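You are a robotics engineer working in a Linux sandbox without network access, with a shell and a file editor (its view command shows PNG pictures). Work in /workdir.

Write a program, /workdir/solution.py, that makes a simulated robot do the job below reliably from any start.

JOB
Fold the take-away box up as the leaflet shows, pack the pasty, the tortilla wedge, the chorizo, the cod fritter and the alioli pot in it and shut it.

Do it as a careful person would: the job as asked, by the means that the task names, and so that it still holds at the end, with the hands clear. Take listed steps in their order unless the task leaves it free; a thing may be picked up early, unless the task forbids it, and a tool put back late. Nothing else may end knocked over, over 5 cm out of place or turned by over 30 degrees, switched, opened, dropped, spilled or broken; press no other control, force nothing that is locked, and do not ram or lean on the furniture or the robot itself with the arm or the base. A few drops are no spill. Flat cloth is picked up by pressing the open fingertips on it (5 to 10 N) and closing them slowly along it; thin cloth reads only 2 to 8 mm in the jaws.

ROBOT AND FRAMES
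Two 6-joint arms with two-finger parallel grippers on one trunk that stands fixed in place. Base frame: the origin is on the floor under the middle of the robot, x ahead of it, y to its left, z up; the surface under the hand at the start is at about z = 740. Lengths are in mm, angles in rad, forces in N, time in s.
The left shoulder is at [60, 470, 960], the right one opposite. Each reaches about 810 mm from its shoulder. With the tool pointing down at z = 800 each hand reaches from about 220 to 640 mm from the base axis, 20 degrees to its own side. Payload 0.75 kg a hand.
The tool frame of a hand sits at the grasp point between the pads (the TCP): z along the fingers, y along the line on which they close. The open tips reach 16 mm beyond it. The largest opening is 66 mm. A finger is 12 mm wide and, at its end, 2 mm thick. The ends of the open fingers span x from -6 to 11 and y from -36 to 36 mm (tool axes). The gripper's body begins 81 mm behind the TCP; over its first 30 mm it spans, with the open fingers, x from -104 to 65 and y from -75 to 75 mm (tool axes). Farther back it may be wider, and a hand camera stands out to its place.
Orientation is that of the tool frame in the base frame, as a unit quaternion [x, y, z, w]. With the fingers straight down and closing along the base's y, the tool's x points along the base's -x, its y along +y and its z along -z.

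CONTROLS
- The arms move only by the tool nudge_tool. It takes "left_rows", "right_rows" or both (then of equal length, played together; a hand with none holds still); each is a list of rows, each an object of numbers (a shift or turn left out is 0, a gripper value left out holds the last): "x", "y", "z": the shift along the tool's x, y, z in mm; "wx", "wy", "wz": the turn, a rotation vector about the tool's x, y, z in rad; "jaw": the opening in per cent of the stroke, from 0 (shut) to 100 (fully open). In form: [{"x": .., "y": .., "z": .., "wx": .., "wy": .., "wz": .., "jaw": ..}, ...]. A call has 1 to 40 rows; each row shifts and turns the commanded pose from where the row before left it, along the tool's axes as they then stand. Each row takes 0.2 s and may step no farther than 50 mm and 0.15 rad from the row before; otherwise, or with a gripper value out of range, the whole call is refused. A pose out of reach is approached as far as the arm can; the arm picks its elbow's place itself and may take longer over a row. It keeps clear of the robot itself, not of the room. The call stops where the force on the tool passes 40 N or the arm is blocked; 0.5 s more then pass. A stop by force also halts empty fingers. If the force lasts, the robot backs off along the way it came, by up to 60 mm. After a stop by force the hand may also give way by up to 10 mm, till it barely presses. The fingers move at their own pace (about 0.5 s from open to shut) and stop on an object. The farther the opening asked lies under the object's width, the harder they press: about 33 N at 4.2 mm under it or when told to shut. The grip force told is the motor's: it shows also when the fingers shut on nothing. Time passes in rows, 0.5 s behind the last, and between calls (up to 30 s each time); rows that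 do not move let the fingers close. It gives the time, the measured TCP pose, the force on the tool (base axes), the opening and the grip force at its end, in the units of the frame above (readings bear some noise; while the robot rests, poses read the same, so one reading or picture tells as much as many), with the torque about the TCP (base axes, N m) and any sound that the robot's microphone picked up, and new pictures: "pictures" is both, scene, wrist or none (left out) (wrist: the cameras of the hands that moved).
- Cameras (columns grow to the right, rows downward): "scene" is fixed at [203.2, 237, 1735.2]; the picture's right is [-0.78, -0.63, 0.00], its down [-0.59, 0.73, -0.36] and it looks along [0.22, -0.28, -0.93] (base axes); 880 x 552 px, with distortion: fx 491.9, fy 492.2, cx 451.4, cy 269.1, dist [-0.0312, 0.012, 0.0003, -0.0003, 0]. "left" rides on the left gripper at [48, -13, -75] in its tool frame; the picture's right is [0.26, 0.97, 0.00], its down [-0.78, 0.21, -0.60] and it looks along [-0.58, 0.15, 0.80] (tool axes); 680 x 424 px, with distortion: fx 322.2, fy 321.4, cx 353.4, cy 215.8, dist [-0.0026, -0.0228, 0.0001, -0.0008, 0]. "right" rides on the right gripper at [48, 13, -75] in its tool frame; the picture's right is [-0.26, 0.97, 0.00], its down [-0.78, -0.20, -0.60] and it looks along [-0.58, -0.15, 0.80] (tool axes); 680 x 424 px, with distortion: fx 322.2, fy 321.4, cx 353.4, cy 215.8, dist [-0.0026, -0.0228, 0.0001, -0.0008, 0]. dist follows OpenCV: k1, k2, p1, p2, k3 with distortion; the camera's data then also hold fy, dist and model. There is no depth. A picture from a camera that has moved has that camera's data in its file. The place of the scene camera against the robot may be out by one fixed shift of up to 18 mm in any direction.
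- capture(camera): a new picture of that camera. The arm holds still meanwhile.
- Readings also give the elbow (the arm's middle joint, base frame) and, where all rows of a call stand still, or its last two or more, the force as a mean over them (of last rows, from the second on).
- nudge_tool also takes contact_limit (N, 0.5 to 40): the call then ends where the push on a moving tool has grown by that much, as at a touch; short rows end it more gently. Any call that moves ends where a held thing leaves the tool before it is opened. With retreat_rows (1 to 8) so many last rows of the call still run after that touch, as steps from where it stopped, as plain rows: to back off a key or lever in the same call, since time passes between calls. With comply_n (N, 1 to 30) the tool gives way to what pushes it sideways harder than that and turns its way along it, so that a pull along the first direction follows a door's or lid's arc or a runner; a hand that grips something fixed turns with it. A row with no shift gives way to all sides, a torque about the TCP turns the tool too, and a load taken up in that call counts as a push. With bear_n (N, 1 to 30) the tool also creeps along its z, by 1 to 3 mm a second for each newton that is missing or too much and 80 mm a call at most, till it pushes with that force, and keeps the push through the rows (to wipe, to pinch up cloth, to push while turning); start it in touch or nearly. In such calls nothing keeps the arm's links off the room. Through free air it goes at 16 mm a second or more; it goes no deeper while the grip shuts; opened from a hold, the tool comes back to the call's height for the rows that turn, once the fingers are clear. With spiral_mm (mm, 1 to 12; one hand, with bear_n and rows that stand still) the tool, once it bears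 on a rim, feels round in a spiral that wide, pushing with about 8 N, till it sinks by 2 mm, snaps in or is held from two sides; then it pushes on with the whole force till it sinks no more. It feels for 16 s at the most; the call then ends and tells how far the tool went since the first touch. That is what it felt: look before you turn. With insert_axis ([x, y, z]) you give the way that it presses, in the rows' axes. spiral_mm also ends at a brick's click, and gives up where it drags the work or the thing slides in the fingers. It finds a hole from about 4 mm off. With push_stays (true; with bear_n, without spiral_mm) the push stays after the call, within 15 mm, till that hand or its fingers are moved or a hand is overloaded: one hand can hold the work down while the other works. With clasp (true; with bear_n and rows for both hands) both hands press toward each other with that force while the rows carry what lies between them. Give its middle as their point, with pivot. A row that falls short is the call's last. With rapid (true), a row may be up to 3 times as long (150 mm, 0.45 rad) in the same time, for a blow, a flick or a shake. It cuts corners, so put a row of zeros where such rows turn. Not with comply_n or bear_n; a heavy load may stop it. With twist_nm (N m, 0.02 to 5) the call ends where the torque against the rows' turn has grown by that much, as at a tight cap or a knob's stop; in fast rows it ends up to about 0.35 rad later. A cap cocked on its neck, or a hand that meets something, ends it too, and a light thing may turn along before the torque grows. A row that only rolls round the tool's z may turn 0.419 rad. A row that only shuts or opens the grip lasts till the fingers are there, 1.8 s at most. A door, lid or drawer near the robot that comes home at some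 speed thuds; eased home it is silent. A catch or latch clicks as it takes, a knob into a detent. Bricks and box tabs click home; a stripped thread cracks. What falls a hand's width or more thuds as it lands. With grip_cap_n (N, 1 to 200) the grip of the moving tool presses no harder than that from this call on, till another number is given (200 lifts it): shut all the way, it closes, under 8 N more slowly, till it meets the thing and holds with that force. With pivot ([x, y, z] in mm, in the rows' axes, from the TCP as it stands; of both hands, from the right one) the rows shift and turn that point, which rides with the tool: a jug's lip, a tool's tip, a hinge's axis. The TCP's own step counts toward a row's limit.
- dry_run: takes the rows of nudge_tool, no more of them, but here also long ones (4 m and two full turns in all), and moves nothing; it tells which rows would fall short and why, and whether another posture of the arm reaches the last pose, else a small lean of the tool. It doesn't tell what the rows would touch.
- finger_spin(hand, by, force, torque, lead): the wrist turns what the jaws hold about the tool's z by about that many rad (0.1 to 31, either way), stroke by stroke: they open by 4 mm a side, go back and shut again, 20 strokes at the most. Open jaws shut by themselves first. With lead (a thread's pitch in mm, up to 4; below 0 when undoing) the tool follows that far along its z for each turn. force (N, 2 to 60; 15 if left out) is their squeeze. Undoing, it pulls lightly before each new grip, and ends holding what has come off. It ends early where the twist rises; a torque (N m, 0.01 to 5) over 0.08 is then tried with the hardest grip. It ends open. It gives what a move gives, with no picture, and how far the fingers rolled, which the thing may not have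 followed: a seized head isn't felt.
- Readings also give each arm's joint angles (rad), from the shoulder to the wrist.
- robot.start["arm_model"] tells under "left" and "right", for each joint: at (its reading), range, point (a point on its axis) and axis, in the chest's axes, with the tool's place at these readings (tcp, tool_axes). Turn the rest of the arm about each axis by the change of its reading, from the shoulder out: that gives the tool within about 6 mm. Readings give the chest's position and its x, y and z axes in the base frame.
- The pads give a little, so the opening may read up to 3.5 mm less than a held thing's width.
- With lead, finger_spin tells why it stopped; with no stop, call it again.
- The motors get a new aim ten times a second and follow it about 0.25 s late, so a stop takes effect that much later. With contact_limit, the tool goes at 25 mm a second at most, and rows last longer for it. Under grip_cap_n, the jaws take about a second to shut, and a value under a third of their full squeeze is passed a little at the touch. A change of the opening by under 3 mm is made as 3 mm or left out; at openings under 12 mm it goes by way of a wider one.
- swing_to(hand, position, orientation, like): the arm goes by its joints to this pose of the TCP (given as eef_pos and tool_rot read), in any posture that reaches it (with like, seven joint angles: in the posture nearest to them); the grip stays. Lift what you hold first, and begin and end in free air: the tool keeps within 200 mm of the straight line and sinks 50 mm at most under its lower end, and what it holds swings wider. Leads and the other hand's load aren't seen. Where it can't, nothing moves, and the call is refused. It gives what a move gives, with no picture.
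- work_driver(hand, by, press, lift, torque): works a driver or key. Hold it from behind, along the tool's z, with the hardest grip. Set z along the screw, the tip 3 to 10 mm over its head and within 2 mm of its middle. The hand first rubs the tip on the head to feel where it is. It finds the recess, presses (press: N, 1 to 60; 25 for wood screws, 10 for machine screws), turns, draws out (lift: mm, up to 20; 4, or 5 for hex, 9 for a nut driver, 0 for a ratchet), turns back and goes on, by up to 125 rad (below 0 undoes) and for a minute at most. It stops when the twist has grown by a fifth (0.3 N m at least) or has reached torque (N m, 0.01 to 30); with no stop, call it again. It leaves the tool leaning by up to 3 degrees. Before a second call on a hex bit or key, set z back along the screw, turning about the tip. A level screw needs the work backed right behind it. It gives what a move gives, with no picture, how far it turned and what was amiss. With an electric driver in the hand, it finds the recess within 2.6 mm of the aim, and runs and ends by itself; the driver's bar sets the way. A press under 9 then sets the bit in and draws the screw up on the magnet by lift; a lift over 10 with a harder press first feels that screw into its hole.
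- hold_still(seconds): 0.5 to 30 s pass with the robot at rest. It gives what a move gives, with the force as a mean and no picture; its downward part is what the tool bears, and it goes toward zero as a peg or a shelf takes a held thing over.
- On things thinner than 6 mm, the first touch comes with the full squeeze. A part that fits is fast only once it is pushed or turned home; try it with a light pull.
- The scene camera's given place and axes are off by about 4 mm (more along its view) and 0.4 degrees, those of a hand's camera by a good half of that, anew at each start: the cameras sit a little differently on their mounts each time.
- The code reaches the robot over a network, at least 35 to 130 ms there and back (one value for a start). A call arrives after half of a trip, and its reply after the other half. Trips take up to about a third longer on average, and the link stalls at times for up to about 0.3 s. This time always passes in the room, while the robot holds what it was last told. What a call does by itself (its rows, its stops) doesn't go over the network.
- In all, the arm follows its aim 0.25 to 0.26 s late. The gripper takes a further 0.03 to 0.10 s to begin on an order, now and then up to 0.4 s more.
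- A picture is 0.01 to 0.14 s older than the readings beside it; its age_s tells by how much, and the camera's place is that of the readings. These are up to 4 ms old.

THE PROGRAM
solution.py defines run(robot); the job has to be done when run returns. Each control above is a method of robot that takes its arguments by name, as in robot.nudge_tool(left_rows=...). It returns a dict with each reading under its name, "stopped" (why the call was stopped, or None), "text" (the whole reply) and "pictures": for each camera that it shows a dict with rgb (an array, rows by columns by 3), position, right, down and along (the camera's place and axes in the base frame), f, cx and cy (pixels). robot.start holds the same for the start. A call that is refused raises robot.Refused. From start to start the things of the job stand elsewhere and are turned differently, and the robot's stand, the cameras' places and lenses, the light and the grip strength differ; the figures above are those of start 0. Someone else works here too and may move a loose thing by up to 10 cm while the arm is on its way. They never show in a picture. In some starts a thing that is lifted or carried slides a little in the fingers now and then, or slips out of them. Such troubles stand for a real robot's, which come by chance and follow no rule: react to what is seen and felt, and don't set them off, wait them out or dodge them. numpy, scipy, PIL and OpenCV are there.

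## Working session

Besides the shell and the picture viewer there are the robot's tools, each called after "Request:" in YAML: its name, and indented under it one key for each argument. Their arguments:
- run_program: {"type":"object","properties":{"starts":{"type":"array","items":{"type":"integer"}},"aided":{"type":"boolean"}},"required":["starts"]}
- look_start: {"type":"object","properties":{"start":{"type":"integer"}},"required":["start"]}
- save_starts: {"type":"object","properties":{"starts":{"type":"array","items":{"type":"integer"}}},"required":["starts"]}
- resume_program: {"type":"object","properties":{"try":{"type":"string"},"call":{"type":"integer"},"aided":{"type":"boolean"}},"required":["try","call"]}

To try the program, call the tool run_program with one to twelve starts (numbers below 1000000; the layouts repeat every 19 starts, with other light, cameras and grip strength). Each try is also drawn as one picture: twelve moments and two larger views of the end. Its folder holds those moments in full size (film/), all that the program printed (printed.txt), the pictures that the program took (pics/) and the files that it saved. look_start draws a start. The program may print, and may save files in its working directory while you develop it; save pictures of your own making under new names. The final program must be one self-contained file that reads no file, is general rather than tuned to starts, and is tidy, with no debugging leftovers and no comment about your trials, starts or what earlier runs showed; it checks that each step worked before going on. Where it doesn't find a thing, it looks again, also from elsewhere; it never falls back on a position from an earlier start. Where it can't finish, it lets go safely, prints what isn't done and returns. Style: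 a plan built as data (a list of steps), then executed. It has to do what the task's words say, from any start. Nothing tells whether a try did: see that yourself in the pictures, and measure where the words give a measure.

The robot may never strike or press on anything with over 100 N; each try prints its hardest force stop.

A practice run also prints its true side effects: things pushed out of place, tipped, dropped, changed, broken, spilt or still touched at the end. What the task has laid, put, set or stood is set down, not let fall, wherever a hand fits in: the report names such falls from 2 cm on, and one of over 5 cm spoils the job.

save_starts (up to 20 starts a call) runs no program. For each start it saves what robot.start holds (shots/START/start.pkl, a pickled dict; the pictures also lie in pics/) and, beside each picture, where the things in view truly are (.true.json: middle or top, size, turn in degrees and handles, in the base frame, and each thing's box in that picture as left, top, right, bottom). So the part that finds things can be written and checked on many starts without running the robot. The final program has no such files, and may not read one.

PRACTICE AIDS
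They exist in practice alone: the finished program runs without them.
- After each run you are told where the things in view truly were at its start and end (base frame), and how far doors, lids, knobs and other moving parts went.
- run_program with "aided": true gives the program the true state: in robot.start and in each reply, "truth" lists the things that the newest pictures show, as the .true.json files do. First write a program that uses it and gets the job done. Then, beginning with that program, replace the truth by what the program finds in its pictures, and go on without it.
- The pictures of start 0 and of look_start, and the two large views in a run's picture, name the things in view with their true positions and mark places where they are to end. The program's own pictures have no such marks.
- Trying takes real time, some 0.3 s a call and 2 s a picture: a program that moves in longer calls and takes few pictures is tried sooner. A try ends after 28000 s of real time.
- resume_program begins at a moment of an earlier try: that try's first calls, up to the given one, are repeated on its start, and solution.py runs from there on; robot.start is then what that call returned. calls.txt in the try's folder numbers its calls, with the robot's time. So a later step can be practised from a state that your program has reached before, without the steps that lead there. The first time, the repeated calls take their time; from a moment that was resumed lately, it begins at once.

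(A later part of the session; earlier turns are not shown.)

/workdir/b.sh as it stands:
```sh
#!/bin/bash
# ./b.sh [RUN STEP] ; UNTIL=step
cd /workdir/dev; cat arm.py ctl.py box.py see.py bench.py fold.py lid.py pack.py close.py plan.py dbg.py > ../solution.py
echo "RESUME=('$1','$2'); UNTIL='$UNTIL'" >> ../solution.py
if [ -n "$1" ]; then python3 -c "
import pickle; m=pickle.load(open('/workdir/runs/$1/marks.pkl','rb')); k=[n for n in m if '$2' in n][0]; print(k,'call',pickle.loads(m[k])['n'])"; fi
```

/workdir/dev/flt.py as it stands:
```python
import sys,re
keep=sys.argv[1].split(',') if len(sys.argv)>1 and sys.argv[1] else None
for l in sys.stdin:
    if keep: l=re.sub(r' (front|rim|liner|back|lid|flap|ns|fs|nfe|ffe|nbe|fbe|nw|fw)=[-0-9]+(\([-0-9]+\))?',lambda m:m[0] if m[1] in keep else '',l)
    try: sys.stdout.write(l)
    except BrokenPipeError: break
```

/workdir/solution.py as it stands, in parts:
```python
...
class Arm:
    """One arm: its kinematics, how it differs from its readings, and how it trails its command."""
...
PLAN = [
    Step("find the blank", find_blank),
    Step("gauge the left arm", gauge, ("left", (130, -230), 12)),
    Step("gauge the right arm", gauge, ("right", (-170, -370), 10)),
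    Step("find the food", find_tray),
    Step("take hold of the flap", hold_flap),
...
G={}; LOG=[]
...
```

```bash
cd /workdir; cat dev/fs.py lg.sh; ls runs | tail -22 | tr '\n' ' '; for r in 085_start10 085_start24 085_start13 085_start9; do echo $r; ./lg.sh $r "near side" 14 170; done
```

```text
import pickle,sys,numpy as np,collections
T=collections.defaultdict(list)
for f in sys.argv[1:]:
    L=pickle.load(open(f'runs/{f}/log.pkl','rb')); M=pickle.load(open(f'runs/{f}/marks.pkl','rb'))
    marks=[(k,pickle.loads(v)['n']) for k,v in M.items()]+[('',len(L))]
    for (k,a),(_,b) in zip(marks,marks[1:]):
        for s in('left','right'):
            v=[(np.linalg.norm(r[s+'_wrist_force']),i-a,np.round(r[s+'_wrist_force']).astype(int).tolist()) for i,(n,_,r) in enumerate(L) if a<=i<b and s+'_wrist_force' in r]
            if v: T[k,s].append((*max(v),f[4:]))
for (k,s),v in T.items():
    v.sort(); med=v[len(v)//2][0]
    if v[-1][0]>21: print(f'{k[:26]:26} {s[0]} med {med:.0f} top',*[f'{x[0]:.0f}@{x[1]}{x[2]}{x[3][5:]}'.replace(' ','') for x in v[-3:]])
#!/bin/bash
# lg.sh RUN FROM [LINES] [WIDTH]
sed -n "/== .*$2/,\$p" runs/$1/log.txt | grep -v "^blob\|^pot score" | sed "s/box \[/[/; s/y-36[0-9]/y0/; s/np.float64//g" | python3 dev/flt.py "$5" | head -${3:-20} | cut -c1-${4:-170}
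084_start9 085_start10 085_start13 085_start20 085_start21 085_start22 085_start24 085_start31 085_start35 085_start38 085_start9 086_start15 086_start42 086_start44 086_start45 086_start46 086_start49 086_start52 086_start55 086_start56 086_start58 087_start42 085_start10
== fold up the near side #88 t=276 real=321
  look #91 362/1 [422.7 320.6] -0.0 d [-2.3  4.6] 1.0 back=2(-0) lid=24(27) flap=8(7)
  rolled #92 [443, 315, 804] y0 t26 flap=6 lid=27 | gap 1.9 F [-12  -5   1] gf 33 err [1 1 1]
  around #94 [443, 314, 804] y0 t26 flap=6 lid=28 | gap 66.0 F [ 0 -2  4] gf 0 err [-1  1 -2]
  shut #95 [441, 313, 798] y0 t25 flap=5 ns=26 lid=27 back=3 | gap 2.5 F [ 1 -2  4] gf 33 err [ 0  1 -2]
  laid #96 [428, 313, 741] y-1 t0 flap=7 ns=63 lid=28 | gap 2.2 F [-11   7  22] gf 33 err [2 1 3]
  creased #97 [428, 313, 741] y-1 t0 flap=7 ns=74 lid=28 | gap 1.9 F [ 1 -2  8] gf 33 err [3 1 4]
  regrip #98 [426, 314, 741] y0 t0 flap=7 ns=69 lid=28 | gap 1.9 F [1 0 0] gf 33 err [2 1 1]
  over #99 [427, 314, 741] y-1 t0 flap=7 ns=138 nbe=-3 lid=28 nfe=-3 | gap 1.9 F [-10   5  11] gf 33 err [0 2 2]
  free #102 [427, 314, 741] y-1 t0 flap=6 ns=79 lid=28 | gap 29.8 F [ 1  1 -6] gf 0 err [2 0 0]
scan ns 80 25;  look #104 381/0 [424.9 318.3] -0.1 d [-2.1  4.3] 0.9 back=2(0) lid=26(28) flap=5(6) ns=78(79)
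== fold up the far side #104 t=321 real=409
  look #107 275/1 [349.9 335.5] -0.1 d [-2.1  4.5] 0.9 back=4(0) lid=23(27) flap=6(7) ns=77(79)
  rolled #108 [340, 332, 784] y-1 t26 flap=6 lid=27 ns=78 | gap 1.9 F [ 4  5 -5] gf 33 err [-2  0  1]
085_start24
== fold up the near side #87 t=275 real=323
  look #90 323/11 [421.6 321.9] 0.4 d [-1.4 -1.1] -0.6 back=0(0) lid=26(27) flap=8(8)
  rolled #91 [444, 321, 803] y-359 t26 flap=7 lid=27 | gap 1.8 F [-11  -6   1] gf 33 err [2 0 0]
  around #93 [444, 321, 803] y-359 t26 flap=7 lid=27 | gap 66.0 F [ 0 -1  3] gf 0 err [ 0 -1  0]
  shut #94 [444, 320, 797] y0 t25 flap=6 ns=26 lid=26 back=2 | gap 2.6 F [ 0 -3  4] gf 33 err [ 1 -2  0]
  laid #95 [430, 320, 741] y0 t0 flap=8 ns=63 lid=27 | gap 2.2 F [-11   9  24] gf 33 err [ 3 -1  5]
  creased #96 [430, 320, 742] y0 t0 flap=8 ns=74 lid=27 | gap 1.8 F [ 0 -1 16] gf 33 err [ 5 -1  6]
  regrip #97 [426, 322, 741] y0 t0 flap=7 ns=69 lid=27 | gap 1.8 F [ 2  1 -1] gf 33 err [ 1 -1  2]
  over #98 [425, 322, 741] y0 t0 flap=7 ns=138 nbe=-3 lid=27 nfe=-3 | gap 2.0 F [-8  4 11] gf 33 err [ 2 -1  2]
  free #101 [425, 322, 741] y0 t0 flap=7 ns=79 lid=27 | gap 29.8 F [ 0  0 -6] gf 0 err [ 1 -1  0]
scan ns 80 -13;  look #103 368/15 [424.5 320.5] 0.0 d [-1.5 -1.5] 0.0 back=1(0) lid=27(27) flap=7(7) ns=79(79)
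== fold up the far side #103 t=320 real=410
  look #106 281/0 [354.3 335.8] -0.5 d [-1.7 -1.2] -0.5 back=-0(0) lid=28(27) flap=7(7) ns=79(79)
  rolled #107 [342, 338, 784] y0 t26 flap=8 lid=26 ns=79 | gap 1.8 F [ 4  6 -5] gf 33 err [-1  1  0]
085_start13
== fold up the near side #94 t=292 real=348
  look #97 328/5 [423.7 321.6] -0.0 d [-0.3  2.6] -0.0 back=1(0) lid=26(27) flap=9(7)
  rolled #98 [449, 317, 802] y-1 t25 flap=6 lid=28 | gap 1.9 F [-11  -7   2] gf 33 err [1 0 1]
  around #100 [449, 317, 802] y-1 t25 flap=6 lid=28 | gap 65.9 F [ 0 -2  4] gf 0 err [0 1 2]
  shut #101 [448, 317, 795] y-2 t24 flap=6 ns=24 lid=26 back=3 | gap 3.1 F [0 0 2] gf 34 err [0 0 1]
   STOP #102 stopped in row 9 (left hand): the force on the tool passed its limit at 40 N (the readings are from after the 
TROUBLE stopped in row 9 (left hand): the force on the tool passed its limit at 40 N (the readings are from after the stop); the commanded pose is now the measured one
scan ns 24 0;  look #112 309/5 [439.7 320.6] -2.8 d [0.7 2.6] 0.2 back=0(-0) lid=26(26) flap=7(9) ns=27(29)
  look #115 321/4 [425.  319.2] 0.1 d [-0.   2.2] 0.1 back=0(0) lid=27(27) flap=9(8) ns=28(29)
  rolled #116 [438, 315, 803] y-359 t26 flap=6 lid=27 ns=29 | gap 1.9 F [-12  -7   2] gf 33 err [ 1 -1  0]
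  around #118 [438, 314, 802] y-359 t26 ns=29 flap=6 lid=27 | gap 65.7 F [ 0 -2  3] gf 0 err [ 0 -1 -1]
  shut #119 [435, 314, 801] y-359 t25 ns=31 flap=6 lid=27 | gap 1.9 F [0 0 2] gf 33 err [ 0 -1 -2]
  laid #120 [422, 315, 742] y0 t0 ns=64 flap=7 lid=27 | gap 1.9 F [-4  5  6] gf 33 err [-2  1  0]
  creased #121 [422, 316, 742] y0 t0 ns=74 flap=7 lid=27 | gap 1.9 F [ 4 -4  0] gf 33 err [-1  1 -1]
085_start9
== fold up the near side #96 t=295 real=346
  look #99 254/0 [422.3 320.7] 0.1 d [-0.7  1.7] 0.1 back=0(0) lid=27(27) flap=10(7)
  rolled #100 [441, 319, 804] y0 t26 flap=7 lid=27 | gap 1.9 F [-11  -6   2] gf 33 err [3 0 0]
  around #102 [441, 319, 804] y0 t26 flap=7 lid=27 | gap 65.9 F [ 1 -2  3] gf 0 err [0 1 0]
  shut #103 [441, 319, 798] y0 t26 ns=25 flap=6 lid=26 back=2 | gap 2.7 F [ 1 -4  1] gf 33 err [ 1  1 -1]
  laid #104 [427, 317, 741] y0 t0 ns=63 flap=7 lid=27 | gap 2.2 F [-9  4 21] gf 33 err [2 0 3]
  creased #105 [427, 317, 742] y0 t0 ns=74 flap=7 lid=27 | gap 1.9 F [ 2 -3  8] gf 33 err [ 3 -1  4]
  regrip #106 [425, 318, 741] y0 t0 flap=7 ns=68 lid=27 | gap 1.9 F [2 0 0] gf 33 err [1 1 1]
  over #107 [424, 318, 741] y0 t0 flap=7 ns=138 nbe=-3 lid=27 nfe=-3 | gap 1.9 F [-8  4 10] gf 33 err [1 1 2]
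  free #110 [424, 318, 742] y0 t0 flap=7 ns=79 lid=28 | gap 29.7 F [ 0  1 -6] gf 0 err [1 1 0]
scan ns 80 0;  look #112 376/0 [423.5 319.2] 0.2 d [-0.5  1.2] 0.2 back=0(0) lid=27(28) flap=7(6) ns=79(79)
== fold up the far side #112 t=341 real=434
  look #115 315/0 [389.4 336.2] -0.0 d [-0.6  1.2] -0.0 back=-0(0) lid=27(27) flap=8(8) ns=77(79)
  rolled #116 [380, 335, 784] y-1 t26 flap=8 lid=26 ns=79 | gap 1.9 F [ 5  5 -6] gf 33 err [ 2 -1  0]Exception ignored on flushing sys.stdout:
BrokenPipeError: [Errno 32] Broken pipe
Exception ignored on flushing sys.stdout:
BrokenPipeError: [Errno 32] Broken pipe
```

```bash
cd /workdir; cat dev/arm.py dev/box.py
```

```text
"""Folds the take-away box, packs the five foods in it and shuts it.

A model of the blank, with an angle for each crease, is fitted to the pictures before and after each fold. The same
fit first tells how each arm truly stands against its readings. PLAN, at the end, lists the steps; each is checked,
and tried again where it has not worked.
"""
import copy
import itertools
import re
from collections import Counter
from contextlib import suppress
from typing import Callable, NamedTuple

import cv2
import numpy as np
from scipy.ndimage import map_coordinates
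from scipy.spatial.transform import Rotation

# ---------------------------------------------------------------- geometry

EX, EY, EZ = np.eye(3)
TABLE = 740.0
rad = np.radians


class Trouble(Exception):
    """A step can't be done."""


def vec(*v):
    return np.array(v, float)


def unit(v):
    return np.asarray(v, float) / np.linalg.norm(v)


def turn(v):
    return cv2.Rodrigues(np.asarray(v, float))[0]


def turn_vector(R):
    return Rotation.from_matrix(R).as_rotvec()


def rx(a):
    c, s = np.cos(a), np.sin(a)
    return np.array([[1, 0, 0], [0, c, -s], [0, s, c]])


def ry(a):
    c, s = np.cos(a), np.sin(a)
    return np.array([[c, 0, s], [0, 1, 0], [-s, 0, c]])


def rz(a):
    c, s = np.cos(a), np.sin(a)
    return np.array([[c, -s, 0], [s, c, 0], [0, 0, 1]])


def wrap(a):
    return (a + np.pi) % (2 * np.pi) - np.pi


def block_distance(points, low, high):
    return np.linalg.norm(np.maximum(np.maximum(low - points, points - high), 0), axis=-1)


def axes(z, y):
    """Tool axes with the fingers along z, closing as nearly along y as may be."""
    z = unit(z)
    y = unit(np.asarray(y, float) - z * np.dot(y, z))
    return np.stack([np.cross(y, z), y, z], 1)


def hand(closing, lean=0.0, toward=0.0):
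    """Tool axes, in degrees: pointing down and closing along one bearing, then pointed toward another."""
    upright = axes(-EZ, rz(rad(closing)) @ EX)
    return turn(-(rz(rad(toward)) @ EY) * rad(lean)) @ upright


def camera_place(picture):
    """The place and axes (right, down, along) that are given with a picture."""
    u, _, v = np.linalg.svd(np.transpose([picture["right"], picture["down"], picture["along"]]))
    return vec(*picture["position"]), u @ v


# ---------------------------------------------------------------- the arms

JOINT_RANGE = np.array([[-3.054, 3.054], [-1.815, 1.2217], [0.035, 3.107],
                        [-3.054, 3.054], [-1.8326, 2.199], [-3.054, 3.054]])
UPPER_ARM, FOREARM, WRIST_TO_TCP = vec(59.55, 0, 300), 300.0, 199.7
COMPLIANCE = vec(7.6, 3.2, 3.0, 14, 4.5, 30) / 1000  # rad per N m
OPEN = 66.0


def fingertip(finger, gap):
    """Middle of a fingertip's inner edge in the tool frame; finger is -1, 1, or 0 for the point between."""
    return vec(4.2, finger * max(gap / 2 - 0.4, 0), 16)


def hand_balls(gap):
    """Balls that enclose the hand, in the tool frame: middle and radius."""
    fingers = [(x, side * (gap / 2 + y), z, r) for side in (-1, 1)
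               for x, y, z, r in ((4, 2, 11, 6), (4, 5, -4, 11), (2, 9, -26, 17), (0, 12, -55, 23))]
    body = [(0, y, -103, 30) for y in (-48, 0, 48)] + [(48, y, -80, 22) for y in (-15, 15)]
    return np.array(fingers + body + [(-45, 0, -108, 30), (-78, 0, -108, 28), (0, 0, -150, 40)], float)


class Pose(NamedTuple):
    """A point of the tool (local) is to be at this point, with these axes and this opening, and to push so hard."""
    point: np.ndarray
    axes: np.ndarray
    local: np.ndarray = fingertip(0, 0)
    gap: float = None
    push: np.ndarray = np.zeros(3)

    def raised(self, height):
        return self._replace(point=self.point + height * EZ)

    def drawn_back(self, length):
        return self._replace(point=self.point - length * self.axes[:, 2])


class Arm:
    """One arm: its kinematics, how it differs from its readings, and how it trails its command."""

    def __init__(self, side, reply):
        self.side = side
        model = reply["arm_model"][side]
        self.shoulder = vec(*model["point"][1]) + np.round(reply["chest position"], -1)
        self.signs = vec(-1, 1, 1, -1, 1, -1) if side == "left" else np.ones(6)
        self.errors = np.zeros(15)  # joint offsets, shift of the base, shift and turn of the camera
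        self.read(reply)
        self.take_command(self.q)
        (p, R), (lens, view) = self.forward(self.q), camera_place(reply["pictures"][side])
        self.mount = R.T @ (lens - p), R.T @ view

    def read(self, reply):
        self.gap = reply[self.side + "_finger_gap"]
        R = Rotation.from_quat(reply[self.side + "_tool_rot"]).as_matrix()
        listed = vec(*reply[self.side + "_joint angles"])[[0, 1, 3, 4, 5, 6]] * self.signs
        q = self.inverse(vec(*reply[self.side + "_eef_pos"]), R, listed[4] < 0)
        self.q = q if q is not None and np.abs(q - listed).max() < 0.03 else listed

    def chain(self, q):
        """Points on the six axes, their directions, and the tool's pose."""
        waist = rz(q[0])
        upper = waist @ ry(q[1])
        fore = upper @ ry(q[2])
        rolled = fore @ rz(q[3])
        R = rolled @ ry(q[4]) @ rz(q[5])
        elbow = self.shoulder + upper @ UPPER_ARM
        wrist = elbow + fore[:, 2] * FOREARM
        points = [self.shoulder, self.shoulder, elbow, wrist, wrist, wrist]
        directions = [EZ, waist[:, 1], waist[:, 1], fore[:, 2], rolled[:, 1], R[:, 2]]
        return points, directions, wrist + R[:, 2] * WRIST_TO_TCP, R

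    def forward(self, q):
        return self.chain(q)[2:]

    def inverse(self, p, R, flipped=False):
        w = p - R[:, 2] * WRIST_TO_TCP - self.shoulder
        length, crook = np.linalg.norm(UPPER_ARM), np.arctan2(UPPER_ARM[0], UPPER_ARM[2])
        cosine = (w @ w - length ** 2 - FOREARM ** 2) / (2 * length * FOREARM)
        if abs(cosine) > 1:
            return None
        bend = np.arccos(cosine)
        q0 = np.arctan2(w[1], w[0])
        q1 = (np.arctan2(np.hypot(w[0], w[1]), w[2]) - crook
              - np.arctan2(FOREARM * np.sin(bend), length + FOREARM * cosine))
        M = (rz(q0) @ ry(q1 + bend + crook)).T @ R
        q3, q4, q5 = np.arctan2(M[1, 2], M[0, 2]), np.arccos(np.clip(M[2, 2], -1, 1)), np.arctan2(M[2, 1], -M[2, 0])
        if flipped:
            q3, q4, q5 = wrap(q3 + np.pi), -q4, wrap(q5 + np.pi)
        return vec(q0, q1, bend + crook, q3, q4, q5)

    def pose(self, q=None, errors=None):
        """Where the tool truly is at these readings."""
        e = self.errors if errors is None else errors
        p, R = self.forward((self.q if q is None else q) + e[:6])
        return p + e[6:9], R

    def lens(self, errors=None):
        """Where the hand's camera truly sits in the tool frame."""
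        e = self.errors if errors is None else errors
        return self.mount[0] + e[9:12], turn(e[12:15]) @ self.mount[1]

    def camera(self, q=None, errors=None):
        (p, R), (lens, view) = self.pose(q, errors), self.lens(errors)
        return p + R @ lens, R @ view

    def shortfall(self):
        """How far the tool is held off from where it was sent."""
        return np.linalg.norm(self.pose()[0] - self.pose(self.aim)[0])

    def balls(self, q, gap):
        points, _, p, R = self.chain(q + self.errors[:6])
        local = hand_balls(gap)
        middles = np.vstack([p + local[:, :3] @ R.T, np.linspace(points[3], points[2], 5)])
        return middles + self.errors[6:9], np.r_[local[:, 3], [40] * 5]

    def solve(self, p, R):
        """The readings that put the tool truly there, or None where the joints can't do it."""
        q = self.inverse(p - self.errors[6:9], R)
        if q is None:
            return None
        q = q - self.errors[:6]
        inside = np.minimum(q - JOINT_RANGE[:, 0], JOINT_RANGE[:, 1] - q).min() > 0.04
        return q if inside and q[2] > 0.35 and q[4] > 0.12 else None

    def reach(self, p, R):
        q = self.solve(p, R)
        if q is None:
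            raise Trouble(f"the {self.side} hand can't reach {np.round(p)}")
        return q

    def posture(self, pose):
        return self.solve(pose.point - pose.axes @ pose.local, pose.axes)

    def lag(self, q):
        """Reading minus command, per joint, while it turns forward and while it turns backward."""
        points, directions, _, R = self.chain(q)
        elbow, wrist = points[2], points[3]
        masses = [(0.79, 0.3 * self.shoulder + 0.7 * elbow), (0.73, 0.37 * elbow + 0.63 * wrist),
                  (0.72, wrist + 91 * R[:, 2] - 12 * R[:, 0])]
        out = np.cross(directions[1], EZ)
        shoulder = sum(m * (c - self.shoulder) @ out for m, c in masses) * 9.81e-3
        bend = sum(m * (c - elbow) @ out for m, c in masses[1:]) * 9.81e-3
        roll = 0.08 * np.cross(masses[2][1] - wrist, -EZ) @ directions[3]
        return (vec(-3, 1.5 + 0.5 * shoulder, -4 + bend, roll - 3, -3.8, -2.5) / 1000,
                vec(3, 4 + 4.25 * shoulder, -1.2 + 5.9 * max(bend, 0), roll + 3, 3.8, 2.5) / 1000)

    def strain(self, q, point, push):
        """How far the joints give when the tool pushes at this point."""
        points, directions = self.chain(q)[:2]
        return COMPLIANCE * [d @ np.cross(point - a, push) / 1000 for a, d in zip(points, directions)]

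    def plan(self, q, point=None, push=np.zeros(3)):
        """The joint command under which the soft joints run on to these readings and push so hard."""
        strained = q if point is None else q + self.strain(q, point, push)
        self.heading = np.clip(self.heading + (strained - self.strained) / 0.003, 0, 1)
        self.aim, self.strained, self.pushed_at, self.push = q, strained, point, push
        ahead, behind = self.lag(strained)
        return strained - behind + self.heading * (behind - ahead)

    def take_command(self, q):
        """Notes a joint command that was reached by other means than a known path."""
        ahead, behind = self.lag(q)
        self.command, self.aim, self.strained, self.pushed_at, self.push = q, self.q, self.q, None, np.zeros(3)
        self.heading = np.clip((behind - (self.q - q)) / (behind - ahead), 0, 1)

    def step(self, command):
        """The shift and turn from the present command to this one, in the tool's axes."""
        (p, R), (P, Q) = self.forward(self.command), self.forward(command)
        return R.T @ (P - p), turn_vector(R.T @ Q)

    def row(self, command, gap):
        row = dict(zip(("x", "y", "z", "wx", "wy", "wz"), map(float, np.concatenate(self.step(command)))))
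        if gap is not None:
            row["jaw"] = float(np.clip(gap / OPEN * 100, 0, 100))
        self.command = command
        return row


# ---------------------------------------------------------------- the box

CARD = 3.0


def mirrored(half):
    return half + [(-x, y) for x, y in reversed(half)]


def blank_panels():
    """Each panel of the flat blank: its parent, a point on its crease, the way out from there, and its outline.

    The origin is the middle of the floor; y points to the front wall and x to the far side.
    """
    panels = {
        "floor": (None, (0, 0), (0, 1), mirrored([(96.5, 101.5), (96.5, -101.5)])),
        "front": ("floor", (0, 101.5), (0, 1), mirrored([(97, 149.5), (97, 101.5)])),
        "rim": ("front", (0, 149.5), (0, 1), mirrored([(93, 156.3), (93, 149.5)])),
        "liner": ("rim", (0, 156.3), (0, 1),
                  mirrored([(37, 203), (38, 206), (70, 206), (71, 203), (91, 203), (93, 156.3)])),
        "back": ("floor", (0, -101.5), (0, -1), mirrored([(96.5, -101.5), (96.5, -149.5)])),
        "lid": ("back", (0, -149.5), (0, -1), mirrored([(92, -149.5), (92, -342.5)])),
        "flap": ("lid", (0, -342.5), (0, -1), mirrored([(89, -342.5), (76, -382.5)])),
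    }
    paired = {
        "side": ("floor", (96.5, 0), (1, 0), [(96.5, 100), (144.5, 100), (144.5, -100), (96.5, -100)]),
        "front ear": ("side", (121, 98), (0, 1), [(99, 158), (133, 158), (143, 138), (143, 98), (99, 98)]),
        "back ear": ("side", (121, -98), (0, -1), [(99, -98), (143, -98), (143, -134), (133, -154), (99, -154)]),
        "wing": ("lid", (92, -255), (1, 0),
                 [(92, -154), (105, -160.5), (116, -171), (132, -198), (132, -321), (92, -337)]),
    }
    for where, sign in (("near ", -1), ("far ", 1)):
        for name, (parent, point, out, outline) in paired.items():
            flip = vec(sign, 1)
            panels[where + name] = (where + parent if parent in paired else parent, flip * point, flip * out,
                                    (flip * outline)[::sign])
    return {name: (parent, vec(*point, CARD / 2), vec(*out, 0), np.array(outline, float))
            for name, (parent, point, out, outline) in panels.items()}


PANELS = blank_panels()


class Box:
    """Where the floor of the box is, and how far each crease is folded, in degrees."""

    def __init__(self, p, R, folds=None):
        self.p, self.R, self.folds = p, R, dict(folds or {})
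        self.frames = {"floor": (p, R)}

    @property
    def yaw(self):
        return np.degrees(np.arctan2(self.R[1, 0], self.R[0, 0]))

    def lying(self, x, y, yaw):
        return Box(vec(x, y, TABLE), rz(rad(yaw)), self.folds)

    def folded(self, folds):
        return Box(self.p, self.R, {**self.folds, **folds})

    def tipped(self, point, axis, angle):
        """The box turned as a whole about a line of its own."""
        R = self.R @ turn(axis * rad(angle))
        return Box(self.p + (self.R - R) @ point, R, self.folds)

    def frame(self, panel="floor"):
        """The shift and turn that take this panel from the flat drawing to its place."""
        if panel not in self.frames:
            parent, point, out, _ = PANELS[panel]
            p, R = self.frame(parent)
            fold = turn(vec(out[1], -out[0], 0) * rad(self.folds.get(panel, 0)))
            self.frames[panel] = p + R @ (point - fold @ point), R @ fold
        return self.frames[panel]

    def place(self, point, panel="floor"):
        p, R = self.frame(panel)
        return p + np.asarray(point, float) @ R.T

    def distances(self, but=None):
        """A function that tells how far points are from the card, one panel left out if need be."""
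        slabs = [(*self.frame(name), outline.min(0), outline.max(0)) for name, (*_, outline) in PANELS.items() if name != but]

        def measure(points):
            nearest = np.full(len(points), np.inf)
            for p, R, low, high in slabs:
                local = (points - p) @ R
                nearest = np.minimum(nearest, block_distance(local, np.r_[low, 0], np.r_[high, CARD]))
            return nearest

        return measure
```

```bash
cd /workdir; ./b.sh 086_start42 shut; cat >> solution.py <<'EOF'
_shut=shut
def shut_twice(bench):
    global AJAR
    AJAR = 58 if G.get('once') else 72
    G['once']=True
    _shut(bench)
PLAN[-1]=PLAN[-1]._replace(do=shut_twice)
EOF
./lg.sh 087_start42 shut 40 150 2>/dev/null
```

```text
shut the box call 385
== shut the box #385 t=0 real=0
  approach 266/0
  stop #389 [374, 24, 741] y-181 t0 front=90 rim=81 liner=98 nfe=90 ffe=90 ns=89 fs=89 flap=78 | gap 0.0 F [-4 -4  4] gf 18 err [-1  1  0]
   STOP #391 stopped in row 3 (left hand): the force on the tool passed its limit at 40 N (the readings are from after the 
TROUBLE stopped in row 3 (left hand): the force on the tool passed its limit at 40 N (the readings are from after the stop); the commanded pose is now
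scan back 0 -1947;scan lid 24 -1400;scan flap 80 0;  look #406 464/6 [377.8  28.3] 179.0 d [ 3.8 -0.7] -0.0 back=4 lid=21 flap=79(78) ns=88(89) fs=89(
  approach 268/0
  stop #409 [374, 29, 741] y-181 t0 front=90 rim=81 liner=98 nfe=90 ffe=90 ns=89 fs=89 flap=78 | gap 0.0 F [-5 -4  4] gf 20 err [-1  0 -1]
  under #411 [374, 29, 741] y-181 t0 front=90 rim=81 liner=98 flap=78 nfe=90 ffe=90 lid=22 nw=90 | gap 29.9 F [2 6 9] gf 0 err [ 8 10  8]
  ((3.9487143650643937), (21.40793606400141), 175, 10, 30, 0, 0, 0) #412 [374, 29, 741] y-181 t0 front=90 rim=81 liner=98 flap=78 nfe=90 ffe=90 lid=22
  (30, 36, 150, 10, 30, 1, 0, 1) #413 [374, 29, 741] y-181 t0 front=90 rim=81 liner=98 lid=43 nfe=90 flap=78 ffe=90 nw=90 fw=92 | gap 29.9 F [ 4  1 -6
  (34, 37, 70, 16, 24, 2, 0, 2) #414 [374, 27, 741] y-181 t0 front=90 rim=81 liner=98 lid=47 nfe=90 ffe=90 back=27 nw=90 fw=92 | gap 24.0 F [-5  3  6]
  (45, 36, 15, 29, 24, 3, 0, 3) #415 [374, 26, 741] y-181 t0 front=90 rim=81 liner=98 back=38 nfe=90 ffe=90 lid=43 nbe=85 fbe=84 | gap 23.6 F [-4  6  
  (68, 34, 12, 32, 28, 5, 0, 2) #416 [374, 25, 741] y-181 t0 front=90 rim=81 liner=98 back=63 nfe=90 ffe=90 nbe=87 fbe=87 lid=42 | gap 26.4 F [ 3  3 -
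  (91, 33, 12, 32, 33, 7, 0, 1) #417 [374, 25, 741] y-181 t0 front=90 rim=81 liner=98 back=90 nfe=90 nbe=90 ffe=90 fbe=90 lid=41 | gap 32.8 F [-4  4  
  (91, 35, 45, 34, 66.0, 7, 0, 0) #418 [374, 25, 741] y-181 t0 front=90 rim=81 liner=98 back=90 nfe=90 ffe=90 nbe=90 fbe=90 lid=39 | gap 65.9 F [ 0  2
  (91, 48, 45, 42, 66.0, 6, 0, 2) #419 [374, 25, 741] y-181 t0 front=90 rim=81 liner=98 back=90 nfe=90 ffe=90 nbe=90 fbe=90 lid=52 | gap 66.0 F [-1  1
  (91, 58, 45, 49, 66.0, 6, 0, 1) #420 [374, 25, 741] y-181 t0 front=90 rim=81 liner=98 back=90 nfe=90 ffe=90 nbe=90 fbe=90 flap=78 | gap 66.0 F [-1  
  astride #421 [374, 25, 741] y-181 t0 front=90 rim=81 liner=98 back=90 nfe=90 nbe=90 ffe=90 fbe=90 lid=61 | gap 60.4 F [ 1 -1  4] gf 2 err [-2  1 -4]
  (65, (76.0), 0, 10, 0, 0) #425 [374, 25, 741] y-181 t0 flap=78 back=90 nbe=90 fbe=90 lid=63 rim=81 liner=98 front=90 nw=90 | gap 64.0 F [10 12  0] g
  (69, 76, 0, 4, 1, 0) #426 [374, 25, 741] y-181 t0 flap=78 back=90 rim=81 nbe=90 fbe=90 lid=68 liner=98 front=90 nfe=90 | gap 60.1 F [ 8 10 -2] gf 0 
  (71, 110, 0, 0, 2, 5) #427 [374, 27, 741] y-181 t0 flap=108 back=86 rim=81 nbe=89 fbe=89 lid=76 liner=98 front=90 nfe=90 | gap 43.1 F [ 8  6 -2] gf 
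  (78, 110, 0, 0, 2, 5) #428 [374, 27, 741] y-181 t0 flap=110 back=86 rim=81 liner=98 front=90 nbe=89 fbe=89 lid=83 nfe=90 | gap 43.0 F [1 0 4] gf 1 e
  (81.5, 106, 0, 0, 2, 5) #429 [374, 26, 741] y-181 t0 flap=110 back=87 rim=81 liner=98 front=90 nbe=89 fbe=89 lid=85 nfe=90 | gap 43.2 F [1 0 4] gf 2
  open #430 [374, 21, 741] y-182 t0 back=88 flap=92 rim=81 liner=98 front=90 nbe=89 fbe=89 lid=84 nfe=90 | gap 66.0 F [-6 -6  3] gf 0 err [-2  1 -2]
  (85, 4) #431 [374, 21, 741] y-182 t0 back=89 rim=81 flap=91 liner=98 front=90 fbe=90 nbe=90 nfe=90 ffe=90 | gap 66.0 F [-4 -2  2] gf 0 err [-3 -1 -6
  (90, 4) #432 [374, 21, 741] y-182 t0 rim=81 back=89 liner=98 flap=88 front=90 fbe=90 nbe=90 nfe=90 ffe=90 | gap 66.0 F [1 2 4] gf 0 err [-3 -1 -4]
  (90, 15) #433 [374, 21, 741] y-182 t0 rim=81 back=89 liner=98 flap=87 front=90 fbe=90 nfe=90 nbe=90 ffe=90 | gap 66.0 F [ 3  4 16] gf 0 err [-3  0 -
  off #434 [374, 21, 741] y-182 t0 rim=81 liner=98 flap=87 front=90 nfe=90 ffe=90 lid=93 back=89 nw=90 | gap 57.3 F [ 7 -4 -4] gf 0 err [ 0 -1 -1]
  off #435 [374, 21, 741] y-182 t0 rim=81 back=89 liner=98 front=90 flap=87 fbe=90 nbe=90 lid=93 nfe=90 | gap 66.0 F [-1  1 -4] gf 0 err [2 0 4]
scan back 88 0;scan lid 88 0;scan flap 56 0;  look #438 312/1 [377.7  22.1] 177.8 d [3.7 1.1] -0.2 back=90(89) lid=92(93) flap=87 ns=89(89) fs=90(89) 
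```

Request:
resume_program:
  try: "086_start42"
  call: 385
  aided: true

```text
start 42: the program ran to its end; ended at 1196 s after 33 calls; force stops 0; side effects: none; picture: runs/088_start42/film.png
truly, at the start (base frame, mm): take-away box middle [473.0, 336.0, 741.0], turned 178.0 degrees; pasty middle [328.0, -205.0, 754.0], turned -86.0 degrees; take-away box inside top [473.0, 334.0, 743.0], turned 178.0 degrees; tortilla wedge middle [390.0, -205.0, 757.0], turned -90.0 degrees; chorizo middle [452.0, -205.0, 756.0], turned -96.0 degrees; cod fritter middle [510.0, -205.0, 758.0], turned -82.0 degrees; alioli pot middle [572.0, -205.0, 759.0], turned -90.0 degrees; take-away box right lid wing middle [351.0, 91.0, 741.0], turned to 0.0 degrees (shut 90.0, open 0.0); black order tray middle [450.0, -205.0, 746.0], turned -90.0 degrees; take-away box right back ear middle [347.0, 216.0, 741.0], turned to 0.0 degrees (shut 90.0, open 0.0); take-away box lid flap middle [457.0, -26.0, 741.0], turned to 0.0 degrees (shut 90.0, open 0.0); take-away box lid middle [462.0, 90.0, 741.0], turned to 0.0 degrees (shut 90.0, open 0.0); take-away box back wall middle [467.0, 210.0, 741.0], turned to -0.0 degrees (shut 90.0, open 0.0); take-away box right side middle [352.0, 341.0, 741.0], turned to 0.0 degrees (shut 90.0, open 0.0); take-away box left lid wing middle [573.0, 82.0, 741.0], turned to 0.0 degrees (shut 90.0, open 0.0); take-away box left back ear middle [588.0, 206.0, 741.0], turned to 0.0 degrees (shut 90.0, open 0.0)
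truly, at the end (base frame, mm): take-away box middle [375.0, 18.0, 741.0], turned -1.0 degrees; take-away box inside top [375.0, 20.0, 743.0], turned -1.0 degrees; take-away box back wall middle [377.0, 121.0, 766.0], turned to 87.5 degrees (shut 90.0, open 0.0); take-away box lid middle [375.0, 25.0, 786.0], turned to 94.4 degrees (shut 90.0, open 0.0); take-away box left lid wing middle [283.0, 24.0, 767.0], turned to 90.7 degrees (shut 90.0, open 0.0); take-away box left side middle [278.0, 20.0, 766.0], turned to 89.6 degrees (shut 90.0, open 0.0); burger press plunger middle [610.0, -620.0, 1042.0], slid to -0.0 (shut 0.0, open 85.0); take-away box right lid wing middle [467.0, 21.0, 767.0], turned to 89.6 degrees (shut 90.0, open 0.0); take-away box right side middle [472.0, 16.0, 766.0], turned to 89.6 degrees (shut 90.0, open 0.0); black order tray middle [450.0, -205.0, 746.0], turned -90.0 degrees; take-away box wall top middle [373.0, -81.0, 790.0], turned to 82.7 degrees (shut 90.0, open 0.0); take-away box lid flap middle [373.0, -72.0, 763.0], turned to 85.3 degrees (shut 90.0, open 0.0); take-away box inner wall middle [373.0, -77.0, 767.0], turned to 96.4 degrees (shut 90.0, open 0.0); take-away box front wall middle [373.0, -84.0, 766.0], turned to 89.4 degrees (shut 90.0, open 0.0); mince ball middle [585.0, -789.0, 893.0], turned -90.0 degrees
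truly, parts that move: take-away box right lid wing turns from 90 (shut) to 0 (open) degrees: 0 at the start, 0 to 90.4 on the way, 89.6 at the end; take-away box right back ear turns from 90 (shut) to 0 (open) degrees: 0 at the start, 0 to 90.6 on the way, 89.6 at the end; take-away box lid flap turns from 90 (shut) to 0 (open) degrees: 0 at the start, 0 to 95.1 on the way, 85.3 at the end; take-away box lid turns from 90 (shut) to 0 (open) degrees: 0 at the start, 0 to 94.5 on the way, 94.4 at the end; take-away box back wall turns from 90 (shut) to 0 (open) degrees: -0 at the start, -0 to 90.6 on the way, 87.5 at the end; take-away box right side turns from 90 (shut) to 0 (open) degrees: 0 at the start, 0 to 89.6 on the way, 89.6 at the end; take-away box left lid wing turns from 90 (shut) to 0 (open) degrees: 0 at the start, 0 to 91.7 on the way, 90.7 at the end; take-away box left back ear turns from 90 (shut) to 0 (open) degrees: 0 at the start, 0 to 90.6 on the way, 89.6 at the end
ALL DONE
real 124 s
```

```bash
cd /workdir; ./lg.sh 088_start42 shut 40 260 2>/dev/null | sed 's/front=[0-9]* //; s/rim=[0-9]* //; s/liner=[0-9]* //; s/[nf]fe=[0-9]* //g' | cut -c1-190
```

```text
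== shut the box #385 t=0 real=0
  approach 268/0
  stop #389 [374, 24, 741] y-181 t0 ns=89 fs=89 flap=78 | gap 0.0 F [-5 -4  4] gf 18 err [0 1 0]
  under #391 [374, 24, 741] y-181 t0 flap=78 lid=22 nw=90 | gap 11.7 F [ 5  1 -7] gf 0 err [-1 -1 -3]
  ((3.8876137486699487), (21.203748731933874), 178, 21, 12, 0, 0, 0) #392 [374, 24, 741] y-181 t0 flap=78 lid=22 nw=90 fw=92 | gap 11.7 F [ 5  2 -7] gf 0 err [ 0 -1 -3]
  (30, 36, 150, 12, 12, 1, 0, 1) #393 [374, 24, 741] y-181 t0 lid=43 flap=78 nw=90 fw=92 | gap 11.7 F [-1  0 -4] gf 0 err [-2 -1 -4]
  (34, 37, 70, 16, 24, 2, 0, 2) #394 [374, 23, 741] y-181 t0 lid=48 back=27 nw=90 fw=92 | gap 23.0 F [-4  4  5] gf 0 err [-2  1 -4]
  (45, 36, 15, 29, 24, 3, 0, 3) #395 [374, 21, 741] y-181 t0 back=39 lid=41 nbe=85 fbe=84 | gap 22.6 F [-6  5  5] gf 0 err [ 0  4 -5]
  (68, 34, 12, 32, 28, 5, 0, 2) #396 [374, 21, 741] y-181 t0 back=66 nbe=88 fbe=88 lid=39 | gap 28.1 F [-1  5 -5] gf 0 err [-1  2 -5]
  (91, 33, 12, 32, 33, 7, 0, 1) #397 [374, 20, 741] y-181 t0 back=90 nbe=90 fbe=90 lid=43 | gap 31.6 F [-8  7 11] gf 1 err [-1  1 -3]
  (91, 35, 45, 34, 66.0, 7, 0, 0) #398 [374, 20, 741] y-180 t0 back=90 nbe=90 fbe=90 lid=43 | gap 65.9 F [ 0  3 -6] gf 0 err [-4 -1 -7]
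  (91, 48, 45, 42, 66.0, 6, 0, 2) #399 [374, 20, 741] y-180 t0 back=90 nbe=90 fbe=90 lid=56 | gap 66.0 F [ 0  3 -4] gf 0 err [-4  1 -6]
  (91, 72, 45, 49, 66.0, 6, 0, 1) #400 [375, 19, 741] y-181 t0 back=91 flap=78 nbe=90 fbe=90 | gap 66.0 F [-6 10 12] gf 0 err [-2  3 -4]
  astride #401 [375, 19, 741] y-181 t0 back=90 flap=77 nbe=90 fbe=90 | gap 57.2 F [ 0  1 -3] gf 1 err [-2  1 -5]
  (65, (76.0), 0, 10, 0, 0) #405 [375, 19, 741] y-181 t0 back=90 flap=77 nbe=90 fbe=90 lid=75 nw=90 | gap 63.7 F [ 9 13 -2] gf 0 err [0 2 2]
  (69, 76, 0, 4, 1, 0) #406 [375, 19, 741] y-181 t0 back=90 flap=77 nbe=90 fbe=90 lid=75 | gap 60.7 F [ 8 11 -2] gf 0 err [1 0 0]
  (71, 110, 0, 0, 2, 5) #407 [377, 24, 741] y-180 t0 back=86 flap=93 nbe=89 fbe=89 lid=81 | gap 44.2 F [ 7  4 -1] gf 2 err [ 2 -1  0]
  (78, 110, 0, 0, 2, 5) #408 [377, 25, 742] y-180 t0 back=87 flap=95 nbe=89 fbe=89 lid=87 | gap 44.0 F [ 2 -3  5] gf 2 err [ 2 -1 -1]
  (81.5, 106, 0, 0, 2, 5) #409 [377, 25, 741] y-180 t0 back=87 flap=95 nbe=90 fbe=90 lid=90 | gap 43.9 F [ 2 -2  4] gf 0 err [2 0 0]
  open #410 [375, 18, 741] y-181 t0 back=87 flap=90 fbe=89 nbe=89 lid=86 | gap 65.9 F [-6 -7  1] gf 0 err [ 0  1 -2]
  (85, 4) #411 [375, 18, 741] y-181 t0 back=87 flap=89 fbe=89 nbe=89 | gap 65.9 F [0 1 3] gf 0 err [-1  0 -3]
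  (90, 4) #412 [375, 18, 741] y-181 t0 back=88 flap=86 fbe=91 nbe=91 | gap 65.8 F [-1  0  5] gf 0 err [-1  0 -4]
  (90, 15) #413 [375, 18, 741] y-181 t0 back=88 flap=85 fbe=90 nbe=90 | gap 66.0 F [ 1  2 15] gf 0 err [-1  0 -4]
  off #414 [375, 18, 741] y-181 t0 flap=85 lid=94 back=88 nw=90 | gap 57.5 F [ 7 -4 -5] gf 0 err [-1 -1 -3]
  off #415 [375, 18, 741] y-181 t0 back=88 nbe=90 fbe=90 flap=85 lid=94 | gap 65.9 F [ 1  1 -5] gf 0 err [2 2 3]
scan back 88 0;scan lid 88 0;scan flap 56 0;  look #418 345/0 [378.7  18.8] 179.0 d [3.7 0.8] -0.0 back=89(88) lid=92(94) flap=87 ns=89(90) fs=90(90) fbe=91(90) nbe=90 nw=88(90) fw=90(91)
```

```bash
cd /workdir; ./b.sh 086_start42 shut; cat >> solution.py <<'EOF'
_sf=Arm.shortfall
def sf(self):
    G['k']=G.get('k',0)+1
    return 99 if G['k'] in (2,7) else _sf(self)
Arm.shortfall=sf
EOF
```

```text
shut the box call 385
```

Request:
resume_program:
  try: "086_start42"
  call: 385
  aided: true

```text
start 42: the program ran to its end; ended at 1326 s after 92 calls; force stops 0; side effects: none; picture: runs/089_start42/film.png
truly, at the start (base frame, mm): take-away box middle [473.0, 336.0, 741.0], turned 178.0 degrees; pasty middle [328.0, -205.0, 754.0], turned -86.0 degrees; take-away box inside top [473.0, 334.0, 743.0], turned 178.0 degrees; tortilla wedge middle [390.0, -205.0, 757.0], turned -90.0 degrees; chorizo middle [452.0, -205.0, 756.0], turned -96.0 degrees; cod fritter middle [510.0, -205.0, 758.0], turned -82.0 degrees; alioli pot middle [572.0, -205.0, 759.0], turned -90.0 degrees; take-away box right lid wing middle [351.0, 91.0, 741.0], turned to 0.0 degrees (shut 90.0, open 0.0); black order tray middle [450.0, -205.0, 746.0], turned -90.0 degrees; take-away box right back ear middle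 [347.0, 216.0, 741.0], turned to 0.0 degrees (shut 90.0, open 0.0); take-away box lid flap middle [457.0, -26.0, 741.0], turned to 0.0 degrees (shut 90.0, open 0.0); take-away box lid middle [462.0, 90.0, 741.0], turned to 0.0 degrees (shut 90.0, open 0.0); take-away box back wall middle [467.0, 210.0, 741.0], turned to -0.0 degrees (shut 90.0, open 0.0); take-away box right side middle [352.0, 341.0, 741.0], turned to 0.0 degrees (shut 90.0, open 0.0); take-away box left lid wing middle [573.0, 82.0, 741.0], turned to 0.0 degrees (shut 90.0, open 0.0); take-away box left back ear middle [588.0, 206.0, 741.0], turned to 0.0 degrees (shut 90.0, open 0.0)
truly, at the end (base frame, mm): take-away box middle [376.0, 12.0, 741.0], turned -1.0 degrees; take-away box inside top [376.0, 14.0, 743.0], turned -1.0 degrees; take-away box back wall middle [379.0, 115.0, 766.0], turned to 87.4 degrees (shut 90.0, open 0.0); take-away box lid middle [376.0, 19.0, 788.0], turned to 93.7 degrees (shut 90.0, open 0.0); take-away box left lid wing middle [284.0, 19.0, 769.0], turned to 90.6 degrees (shut 90.0, open 0.0); take-away box left side middle [279.0, 15.0, 766.0], turned to 89.5 degrees (shut 90.0, open 0.0); burger press plunger middle [610.0, -620.0, 1042.0], slid to -0.0 (shut 0.0, open 85.0); take-away box right lid wing middle [468.0, 14.0, 769.0], turned to 89.5 degrees (shut 90.0, open 0.0); take-away box right side middle [473.0, 10.0, 766.0], turned to 89.5 degrees (shut 90.0, open 0.0); black order tray middle [450.0, -205.0, 746.0], turned -90.0 degrees; take-away box wall top middle [374.0, -86.0, 790.0], turned to 83.2 degrees (shut 90.0, open 0.0); take-away box lid flap middle [374.0, -78.0, 766.0], turned to 86.0 degrees (shut 90.0, open 0.0); take-away box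 inner wall middle [374.0, -83.0, 767.0], turned to 95.9 degrees (shut 90.0, open 0.0); take-away box front wall middle [374.0, -90.0, 766.0], turned to 89.4 degrees (shut 90.0, open 0.0); mince ball middle [585.0, -789.0, 893.0], turned -90.0 degrees
truly, parts that move: take-away box right lid wing turns from 90 (shut) to 0 (open) degrees: 0 at the start, 0 to 90.4 on the way, 89.5 at the end; take-away box right back ear turns from 90 (shut) to 0 (open) degrees: 0 at the start, 0 to 90.1 on the way, 89.3 at the end; take-away box lid flap turns from 90 (shut) to 0 (open) degrees: 0 at the start, 0 to 110.5 on the way, 86 at the end; take-away box lid turns from 90 (shut) to 0 (open) degrees: 0 at the start, 0 to 93.7 on the way, 93.7 at the end; take-away box back wall turns from 90 (shut) to 0 (open) degrees: -0 at the start, -0 to 90.5 on the way, 87.4 at the end; take-away box right side turns from 90 (shut) to 0 (open) degrees: 0 at the start, 0 to 89.5 on the way, 89.5 at the end; take-away box left lid wing turns from 90 (shut) to 0 (open) degrees: 0 at the start, 0 to 91.7 on the way, 90.6 at the end; take-away box left back ear turns from 90 (shut) to 0 (open) degrees: 0 at the start, 0 to 90.7 on the way, 89.4 at the end
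shut the box | the flap has caught on the front wall; the flap has caught on the front wall;
ALL DONE
real 361 s
```

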